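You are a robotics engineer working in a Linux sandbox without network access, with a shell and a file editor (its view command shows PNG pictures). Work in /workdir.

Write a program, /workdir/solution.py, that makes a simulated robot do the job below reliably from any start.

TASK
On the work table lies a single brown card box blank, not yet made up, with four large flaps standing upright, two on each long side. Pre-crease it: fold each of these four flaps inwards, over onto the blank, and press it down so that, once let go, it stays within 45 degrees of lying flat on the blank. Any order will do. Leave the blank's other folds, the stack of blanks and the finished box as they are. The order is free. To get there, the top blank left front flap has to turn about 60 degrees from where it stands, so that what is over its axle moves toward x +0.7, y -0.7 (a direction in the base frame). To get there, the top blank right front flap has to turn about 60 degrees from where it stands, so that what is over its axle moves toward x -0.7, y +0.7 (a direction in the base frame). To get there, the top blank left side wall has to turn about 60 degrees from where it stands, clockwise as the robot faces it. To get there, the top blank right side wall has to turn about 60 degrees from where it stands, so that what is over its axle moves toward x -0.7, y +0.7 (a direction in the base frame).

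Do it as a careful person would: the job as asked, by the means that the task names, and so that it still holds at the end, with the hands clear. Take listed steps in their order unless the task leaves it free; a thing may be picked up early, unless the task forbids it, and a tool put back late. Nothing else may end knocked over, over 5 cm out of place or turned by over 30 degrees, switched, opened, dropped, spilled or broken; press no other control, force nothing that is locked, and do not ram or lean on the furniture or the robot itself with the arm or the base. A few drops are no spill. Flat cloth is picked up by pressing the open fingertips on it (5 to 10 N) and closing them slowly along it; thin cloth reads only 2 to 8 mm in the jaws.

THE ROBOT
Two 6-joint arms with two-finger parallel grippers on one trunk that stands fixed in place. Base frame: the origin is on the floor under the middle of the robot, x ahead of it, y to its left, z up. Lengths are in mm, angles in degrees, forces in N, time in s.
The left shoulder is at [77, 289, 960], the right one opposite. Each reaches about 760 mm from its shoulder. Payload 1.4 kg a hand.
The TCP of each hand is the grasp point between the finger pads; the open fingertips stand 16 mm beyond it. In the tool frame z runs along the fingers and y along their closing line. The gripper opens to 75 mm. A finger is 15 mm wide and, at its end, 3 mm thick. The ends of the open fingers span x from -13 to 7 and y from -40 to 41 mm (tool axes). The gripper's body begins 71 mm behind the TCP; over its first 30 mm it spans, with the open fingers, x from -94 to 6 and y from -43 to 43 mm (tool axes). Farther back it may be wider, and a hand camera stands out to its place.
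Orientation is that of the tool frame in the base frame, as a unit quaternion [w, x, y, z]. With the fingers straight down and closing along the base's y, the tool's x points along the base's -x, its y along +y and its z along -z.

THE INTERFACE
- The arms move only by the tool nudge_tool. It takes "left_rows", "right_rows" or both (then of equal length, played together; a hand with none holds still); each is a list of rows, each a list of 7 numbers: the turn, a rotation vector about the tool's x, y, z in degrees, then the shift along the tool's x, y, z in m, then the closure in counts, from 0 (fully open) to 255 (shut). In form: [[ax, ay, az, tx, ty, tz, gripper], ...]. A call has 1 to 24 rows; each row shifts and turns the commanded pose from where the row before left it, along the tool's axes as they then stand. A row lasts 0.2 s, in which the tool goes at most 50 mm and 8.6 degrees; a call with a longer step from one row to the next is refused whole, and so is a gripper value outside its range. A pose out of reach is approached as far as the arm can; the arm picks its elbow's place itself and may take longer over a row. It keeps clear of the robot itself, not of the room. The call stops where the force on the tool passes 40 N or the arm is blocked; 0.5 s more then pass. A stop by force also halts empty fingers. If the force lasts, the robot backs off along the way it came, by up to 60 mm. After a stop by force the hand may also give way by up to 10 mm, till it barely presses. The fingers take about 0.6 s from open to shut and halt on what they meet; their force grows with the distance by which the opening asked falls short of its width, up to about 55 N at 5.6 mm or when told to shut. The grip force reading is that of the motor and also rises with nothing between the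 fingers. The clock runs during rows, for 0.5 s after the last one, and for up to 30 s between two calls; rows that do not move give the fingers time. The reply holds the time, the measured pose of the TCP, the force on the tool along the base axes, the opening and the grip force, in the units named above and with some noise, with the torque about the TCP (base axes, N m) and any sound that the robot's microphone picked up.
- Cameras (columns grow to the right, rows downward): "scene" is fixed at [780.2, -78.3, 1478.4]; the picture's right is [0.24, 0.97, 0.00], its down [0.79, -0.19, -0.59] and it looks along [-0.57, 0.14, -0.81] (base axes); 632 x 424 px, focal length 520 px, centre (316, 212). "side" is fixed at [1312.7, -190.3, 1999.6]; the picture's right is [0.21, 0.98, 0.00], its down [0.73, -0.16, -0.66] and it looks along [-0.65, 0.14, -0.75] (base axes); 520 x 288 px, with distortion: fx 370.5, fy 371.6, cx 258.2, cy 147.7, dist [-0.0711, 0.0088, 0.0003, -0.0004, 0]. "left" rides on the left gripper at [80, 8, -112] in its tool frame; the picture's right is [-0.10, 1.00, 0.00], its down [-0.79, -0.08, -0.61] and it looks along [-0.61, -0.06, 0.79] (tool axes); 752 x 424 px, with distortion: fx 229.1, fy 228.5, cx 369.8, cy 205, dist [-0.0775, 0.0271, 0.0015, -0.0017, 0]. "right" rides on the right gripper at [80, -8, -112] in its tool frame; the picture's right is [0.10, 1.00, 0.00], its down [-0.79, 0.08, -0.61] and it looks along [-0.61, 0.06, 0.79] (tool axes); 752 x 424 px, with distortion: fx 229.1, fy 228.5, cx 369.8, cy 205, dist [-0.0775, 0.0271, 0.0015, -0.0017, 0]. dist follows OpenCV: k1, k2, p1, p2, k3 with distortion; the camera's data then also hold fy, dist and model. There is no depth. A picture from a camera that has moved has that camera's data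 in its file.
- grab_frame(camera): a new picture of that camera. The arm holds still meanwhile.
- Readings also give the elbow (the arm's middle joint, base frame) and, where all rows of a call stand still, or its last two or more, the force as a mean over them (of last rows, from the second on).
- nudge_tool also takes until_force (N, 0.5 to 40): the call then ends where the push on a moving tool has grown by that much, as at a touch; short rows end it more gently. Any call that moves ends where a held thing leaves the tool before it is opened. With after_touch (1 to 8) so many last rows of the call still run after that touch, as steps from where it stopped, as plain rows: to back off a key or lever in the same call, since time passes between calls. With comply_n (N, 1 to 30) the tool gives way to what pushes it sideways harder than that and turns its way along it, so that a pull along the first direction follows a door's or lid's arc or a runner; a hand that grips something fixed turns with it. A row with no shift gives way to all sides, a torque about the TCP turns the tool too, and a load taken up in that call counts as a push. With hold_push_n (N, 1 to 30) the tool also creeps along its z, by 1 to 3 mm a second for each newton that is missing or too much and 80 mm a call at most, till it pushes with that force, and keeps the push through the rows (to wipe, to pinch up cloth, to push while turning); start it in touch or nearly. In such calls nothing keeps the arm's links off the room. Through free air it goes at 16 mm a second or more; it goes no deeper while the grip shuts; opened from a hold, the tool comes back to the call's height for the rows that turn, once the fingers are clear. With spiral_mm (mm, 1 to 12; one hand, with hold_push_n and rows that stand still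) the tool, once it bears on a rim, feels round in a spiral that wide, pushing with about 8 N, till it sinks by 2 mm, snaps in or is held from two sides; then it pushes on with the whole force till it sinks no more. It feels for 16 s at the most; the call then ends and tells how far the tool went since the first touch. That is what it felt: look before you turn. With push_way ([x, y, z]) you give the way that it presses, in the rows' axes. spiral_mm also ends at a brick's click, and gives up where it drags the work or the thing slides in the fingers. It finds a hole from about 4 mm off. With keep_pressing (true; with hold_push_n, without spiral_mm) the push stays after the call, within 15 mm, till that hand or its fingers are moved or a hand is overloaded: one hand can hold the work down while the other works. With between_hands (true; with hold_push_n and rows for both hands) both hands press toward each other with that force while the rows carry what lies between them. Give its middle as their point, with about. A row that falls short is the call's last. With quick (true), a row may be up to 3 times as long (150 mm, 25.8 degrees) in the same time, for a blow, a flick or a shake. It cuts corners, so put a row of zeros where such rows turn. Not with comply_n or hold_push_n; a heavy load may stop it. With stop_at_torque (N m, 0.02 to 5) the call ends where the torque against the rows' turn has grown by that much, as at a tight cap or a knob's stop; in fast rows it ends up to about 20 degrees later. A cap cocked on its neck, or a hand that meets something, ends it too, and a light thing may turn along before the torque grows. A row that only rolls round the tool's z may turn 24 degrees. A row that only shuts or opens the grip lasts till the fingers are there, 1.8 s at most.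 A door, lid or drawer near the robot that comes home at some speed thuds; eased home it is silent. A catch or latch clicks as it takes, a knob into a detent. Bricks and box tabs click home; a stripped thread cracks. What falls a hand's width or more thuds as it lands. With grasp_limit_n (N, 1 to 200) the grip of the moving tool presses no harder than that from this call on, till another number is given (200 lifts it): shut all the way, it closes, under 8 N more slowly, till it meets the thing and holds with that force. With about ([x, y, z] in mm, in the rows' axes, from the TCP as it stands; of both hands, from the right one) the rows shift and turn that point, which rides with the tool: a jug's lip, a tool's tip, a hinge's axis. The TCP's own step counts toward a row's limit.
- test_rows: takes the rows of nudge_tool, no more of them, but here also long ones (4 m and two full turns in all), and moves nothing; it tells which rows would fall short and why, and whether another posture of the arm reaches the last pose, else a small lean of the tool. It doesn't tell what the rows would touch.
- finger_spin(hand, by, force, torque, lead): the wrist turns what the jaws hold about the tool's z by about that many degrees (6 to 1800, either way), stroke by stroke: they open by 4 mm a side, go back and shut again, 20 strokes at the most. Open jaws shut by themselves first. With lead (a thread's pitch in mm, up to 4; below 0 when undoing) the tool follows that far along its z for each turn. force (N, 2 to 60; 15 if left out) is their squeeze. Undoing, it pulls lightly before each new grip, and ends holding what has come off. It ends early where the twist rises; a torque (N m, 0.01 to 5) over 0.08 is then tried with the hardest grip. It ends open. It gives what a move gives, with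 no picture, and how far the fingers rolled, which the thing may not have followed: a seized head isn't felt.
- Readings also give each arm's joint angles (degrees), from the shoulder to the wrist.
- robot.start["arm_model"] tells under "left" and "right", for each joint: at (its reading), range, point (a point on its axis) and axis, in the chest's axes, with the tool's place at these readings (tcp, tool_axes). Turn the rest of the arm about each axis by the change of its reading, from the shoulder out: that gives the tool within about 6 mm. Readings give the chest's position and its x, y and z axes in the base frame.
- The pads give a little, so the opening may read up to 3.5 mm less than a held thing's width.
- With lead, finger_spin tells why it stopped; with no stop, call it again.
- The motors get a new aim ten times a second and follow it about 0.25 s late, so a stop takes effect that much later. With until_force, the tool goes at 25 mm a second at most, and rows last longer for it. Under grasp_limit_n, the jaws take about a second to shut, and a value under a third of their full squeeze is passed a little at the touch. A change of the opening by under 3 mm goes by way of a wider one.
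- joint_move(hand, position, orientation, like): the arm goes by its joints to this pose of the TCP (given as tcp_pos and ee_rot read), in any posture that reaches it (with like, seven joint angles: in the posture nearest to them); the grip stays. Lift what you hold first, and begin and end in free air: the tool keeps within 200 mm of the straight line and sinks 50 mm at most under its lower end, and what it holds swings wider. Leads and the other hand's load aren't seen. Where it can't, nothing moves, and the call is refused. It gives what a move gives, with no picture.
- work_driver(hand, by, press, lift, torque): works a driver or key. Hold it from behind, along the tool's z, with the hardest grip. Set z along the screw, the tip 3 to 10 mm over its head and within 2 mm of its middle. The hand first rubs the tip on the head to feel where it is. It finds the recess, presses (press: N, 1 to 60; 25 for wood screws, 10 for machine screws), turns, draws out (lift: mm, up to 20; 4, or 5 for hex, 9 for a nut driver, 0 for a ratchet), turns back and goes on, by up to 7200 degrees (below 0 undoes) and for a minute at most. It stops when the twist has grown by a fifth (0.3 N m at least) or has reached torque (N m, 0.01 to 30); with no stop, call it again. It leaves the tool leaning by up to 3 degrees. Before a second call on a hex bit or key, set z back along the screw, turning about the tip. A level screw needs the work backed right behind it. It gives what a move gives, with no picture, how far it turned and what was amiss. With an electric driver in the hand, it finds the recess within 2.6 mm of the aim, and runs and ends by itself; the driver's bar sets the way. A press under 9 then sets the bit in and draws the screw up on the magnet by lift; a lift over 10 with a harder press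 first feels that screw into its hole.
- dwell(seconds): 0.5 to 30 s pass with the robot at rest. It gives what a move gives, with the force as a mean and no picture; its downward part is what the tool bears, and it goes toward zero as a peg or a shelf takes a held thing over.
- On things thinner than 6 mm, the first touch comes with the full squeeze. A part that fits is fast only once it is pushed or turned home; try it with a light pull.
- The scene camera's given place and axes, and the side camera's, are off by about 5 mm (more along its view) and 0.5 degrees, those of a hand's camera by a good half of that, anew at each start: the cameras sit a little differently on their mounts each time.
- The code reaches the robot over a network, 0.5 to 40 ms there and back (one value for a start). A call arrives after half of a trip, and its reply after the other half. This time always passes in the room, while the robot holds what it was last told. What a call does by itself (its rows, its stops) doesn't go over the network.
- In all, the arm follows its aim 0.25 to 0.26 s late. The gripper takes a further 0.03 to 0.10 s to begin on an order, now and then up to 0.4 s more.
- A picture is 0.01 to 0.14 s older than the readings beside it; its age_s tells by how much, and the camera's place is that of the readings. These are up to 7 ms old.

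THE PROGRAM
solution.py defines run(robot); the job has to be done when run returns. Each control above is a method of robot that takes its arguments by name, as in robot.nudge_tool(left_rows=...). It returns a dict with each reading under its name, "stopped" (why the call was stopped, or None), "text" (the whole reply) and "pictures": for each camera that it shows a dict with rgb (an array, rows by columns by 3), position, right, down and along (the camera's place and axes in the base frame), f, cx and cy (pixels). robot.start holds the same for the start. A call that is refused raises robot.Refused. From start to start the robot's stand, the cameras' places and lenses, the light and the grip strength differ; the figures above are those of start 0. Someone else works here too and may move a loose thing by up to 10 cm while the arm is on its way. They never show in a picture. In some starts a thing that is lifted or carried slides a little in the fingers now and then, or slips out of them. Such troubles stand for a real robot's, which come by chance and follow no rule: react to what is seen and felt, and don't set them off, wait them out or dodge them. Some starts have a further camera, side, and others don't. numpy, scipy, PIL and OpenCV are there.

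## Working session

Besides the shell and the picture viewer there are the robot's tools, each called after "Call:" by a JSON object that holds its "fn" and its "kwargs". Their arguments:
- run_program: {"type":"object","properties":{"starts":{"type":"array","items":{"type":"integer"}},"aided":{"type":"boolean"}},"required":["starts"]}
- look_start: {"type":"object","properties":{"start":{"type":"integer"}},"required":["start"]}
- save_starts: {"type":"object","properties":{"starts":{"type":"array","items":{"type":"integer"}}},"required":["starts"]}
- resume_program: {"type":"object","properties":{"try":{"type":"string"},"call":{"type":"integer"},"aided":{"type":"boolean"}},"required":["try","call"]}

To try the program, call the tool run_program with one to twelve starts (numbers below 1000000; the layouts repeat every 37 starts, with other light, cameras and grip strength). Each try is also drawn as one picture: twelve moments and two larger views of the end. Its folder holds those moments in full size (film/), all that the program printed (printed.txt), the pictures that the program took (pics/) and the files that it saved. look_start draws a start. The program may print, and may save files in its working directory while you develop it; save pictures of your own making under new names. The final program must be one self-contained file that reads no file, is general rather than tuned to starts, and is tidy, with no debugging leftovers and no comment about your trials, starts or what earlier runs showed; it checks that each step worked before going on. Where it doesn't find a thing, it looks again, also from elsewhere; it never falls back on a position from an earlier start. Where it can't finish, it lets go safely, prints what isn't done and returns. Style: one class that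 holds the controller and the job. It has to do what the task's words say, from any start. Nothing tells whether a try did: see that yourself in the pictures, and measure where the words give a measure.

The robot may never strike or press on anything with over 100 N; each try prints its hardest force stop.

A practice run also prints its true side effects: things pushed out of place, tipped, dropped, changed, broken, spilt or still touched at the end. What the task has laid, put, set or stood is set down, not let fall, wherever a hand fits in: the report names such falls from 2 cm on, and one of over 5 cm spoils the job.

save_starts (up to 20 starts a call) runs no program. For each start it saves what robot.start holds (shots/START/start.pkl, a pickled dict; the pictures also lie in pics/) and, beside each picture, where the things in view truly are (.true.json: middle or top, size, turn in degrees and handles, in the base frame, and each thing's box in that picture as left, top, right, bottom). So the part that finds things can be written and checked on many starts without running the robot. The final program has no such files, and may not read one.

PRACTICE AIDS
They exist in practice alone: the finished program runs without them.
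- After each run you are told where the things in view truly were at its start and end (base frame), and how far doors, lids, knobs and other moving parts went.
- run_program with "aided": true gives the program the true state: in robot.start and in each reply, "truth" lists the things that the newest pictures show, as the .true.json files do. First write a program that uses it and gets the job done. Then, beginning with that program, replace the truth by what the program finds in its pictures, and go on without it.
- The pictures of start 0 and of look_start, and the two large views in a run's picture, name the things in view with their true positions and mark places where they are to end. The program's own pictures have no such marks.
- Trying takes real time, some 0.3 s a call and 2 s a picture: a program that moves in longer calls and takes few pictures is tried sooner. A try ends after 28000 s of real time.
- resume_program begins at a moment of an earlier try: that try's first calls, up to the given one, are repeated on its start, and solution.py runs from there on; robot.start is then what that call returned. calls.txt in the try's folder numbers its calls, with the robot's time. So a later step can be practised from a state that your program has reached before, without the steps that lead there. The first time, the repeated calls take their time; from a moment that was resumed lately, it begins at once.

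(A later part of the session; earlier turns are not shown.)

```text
truly, parts that move: top blank left front flap turns from 90 (shut) to 0 (open) degrees: 99.8 at the start, 99.8 to 176 on the way, 169.4 at the end; top blank right front flap turns from 90 (shut) to 0 (open) degrees: 99.8 at the start, 99.8 to 176 on the way, 169.4 at the end; top blank left side wall turns from 90 (shut) to 0 (open) degrees: 99.9 at the start, 99.9 to 176 on the way, 169.3 at the end; top blank right side wall turns from 90 (shut) to 0 (open) degrees: 99.9 at the start, 99.9 to 176 on the way, 169.6 at the end; top blank front wall turns from 90 (shut) to 0 (open) degrees: 0 at the start, 0 to 0.1 on the way, 0 at the end; top blank left back flap turns from 90 (shut) to 0 (open) degrees: 35.9 at the start, 35.9 to 36.1 on the way, 36.1 at the end; top blank back wall turns from 90 (shut) to 0 (open) degrees: -0 at the start, -0 to -0 on the way, -0 at the end; top blank left lid flap turns from 90 (shut) to 0 (open) degrees: 37.8 at the start, 37.8 to 37.9 on the way, 37.9 at the end
Done: the left front flap stays 10 degrees off flat.
Done: the right front flap stays 12 degrees off flat.
Done: the left side wall stays 9 degrees off flat.
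Done: the right side wall stays 10 degrees off flat.

start 999331: the program ran to its end; ended at 77 s after 44 calls; force stops 0; side effects: none; picture: runs/019_start999331/film.png
truly, at the start (base frame, mm): top blank left front flap middle [356.0, 70.0, 801.0], turned to 99.8 degrees (shut 90.0, open 0.0); top blank right front flap middle [466.0, -39.0, 801.0], turned to 99.8 degrees (shut 90.0, open 0.0); top blank left side wall middle [425.0, 141.0, 800.0], turned to 99.9 degrees (shut 90.0, open 0.0); top blank right side wall middle [537.0, 29.0, 800.0], turned to 99.9 degrees (shut 90.0, open 0.0); top blank left back flap middle [481.0, 224.0, 770.0], turned to 35.9 degrees (shut 90.0, open 0.0); top blank left lid flap middle [549.0, 297.0, 770.0], turned to 37.8 degrees (shut 90.0, open 0.0); top blank front wall middle [412.0, 16.0, 760.0], turned to 0.0 degrees (shut 90.0, open 0.0); top blank middle [481.0, 85.0, 760.0], turned -45.0 degrees; top blank back wall middle [551.0, 155.0, 760.0], turned to -0.0 degrees (shut 90.0, open 0.0); top blank left lip tab middle [604.0, 350.0, 770.0], turned to 36.2 degrees (shut 90.0, open 0.0); top blank lid middle [621.0, 225.0, 760.0], turned to -0.0 degrees (shut 90.0, open 0.0); top blank right back flap middle [621.0, 85.0, 769.0], turned to 28.9 degrees (shut 90.0, open 0.0); top blank lid lip middle [675.0, 279.0, 760.0], turned to 0.0 degrees (shut 90.0, open 0.0); top blank right lid flap middle [694.0, 153.0, 768.0], turned to 27.9 degrees (shut 90.0, open 0.0); top blank right lip tab middle [747.0, 208.0, 769.0], turned to 30.9 degrees (shut 90.0, open 0.0); kraft box left lip tab middle [765.0, 121.0, 821.0], turned to 90.0 degrees (shut 90.0, open 0.0)
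truly, at the end (base frame, mm): top blank left front flap middle [367.0, 54.0, 768.0], turned to 169.4 degrees (shut 90.0, open 0.0); top blank right front flap middle [426.0, -12.0, 768.0], turned to 169.4 degrees (shut 90.0, open 0.0); top blank left side wall middle [439.0, 121.0, 768.0], turned to 169.4 degrees (shut 90.0, open 0.0); top blank right side wall middle [501.0, 52.0, 768.0], turned to 169.4 degrees (shut 90.0, open 0.0); top blank left back flap middle [478.0, 225.0, 770.0], turned to 36.1 degrees (shut 90.0, open 0.0); top blank front wall middle [397.0, 21.0, 760.0], turned to 0.0 degrees (shut 90.0, open 0.0); top blank left lid flap middle [550.0, 294.0, 770.0], turned to 37.9 degrees (shut 90.0, open 0.0); top blank middle [470.0, 86.0, 760.0], turned -48.0 degrees; top blank back wall middle [544.0, 152.0, 760.0], turned to -0.0 degrees (shut 90.0, open 0.0); top blank lid middle [618.0, 218.0, 760.0], turned to -0.0 degrees (shut 90.0, open 0.0); top blank left lip tab middle [608.0, 344.0, 770.0], turned to 36.1 degrees (shut 90.0, open 0.0); top blank right back flap middle [610.0, 78.0, 769.0], turned to 28.8 degrees (shut 90.0, open 0.0); top blank lid lip middle [675.0, 269.0, 760.0], turned to 0.0 degrees (shut 90.0, open 0.0); top blank right lid flap middle [686.0, 141.0, 768.0], turned to 27.8 degrees (shut 90.0, open 0.0); top blank right lip tab middle [742.0, 194.0, 769.0], turned to 30.9 degrees (shut 90.0, open 0.0); kraft box lid lip middle [738.0, 37.0, 824.0], turned to 79.0 degrees (shut 90.0, open 0.0)
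truly, parts that move: top blank left front flap turns from 90 (shut) to 0 (open) degrees: 99.8 at the start, 99.8 to 176 on the way, 169.4 at the end; top blank right front flap turns from 90 (shut) to 0 (open) degrees: 99.8 at the start, 99.8 to 176 on the way, 169.4 at the end; top blank left side wall turns from 90 (shut) to 0 (open) degrees: 99.9 at the start, 99.9 to 176 on the way, 169.4 at the end; top blank right side wall turns from 90 (shut) to 0 (open) degrees: 99.9 at the start, 99.9 to 176 on the way, 169.4 at the end; top blank left back flap turns from 90 (shut) to 0 (open) degrees: 35.9 at the start, 35.9 to 36.1 on the way, 36.1 at the end; top blank left lid flap turns from 90 (shut) to 0 (open) degrees: 37.8 at the start, 37.8 to 37.9 on the way, 37.9 at the end; top blank front wall turns from 90 (shut) to 0 (open) degrees: 0 at the start, 0 to 0.1 on the way, 0 at the end; top blank back wall turns from 90 (shut) to 0 (open) degrees: -0 at the start, -0 to -0 on the way, -0 at the end
Done: the left front flap stays 12 degrees off flat.
Done: the right front flap stays 12 degrees off flat.
Done: the left side wall stays 10 degrees off flat.
Done: the right side wall stays 12 degrees off flat.
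```

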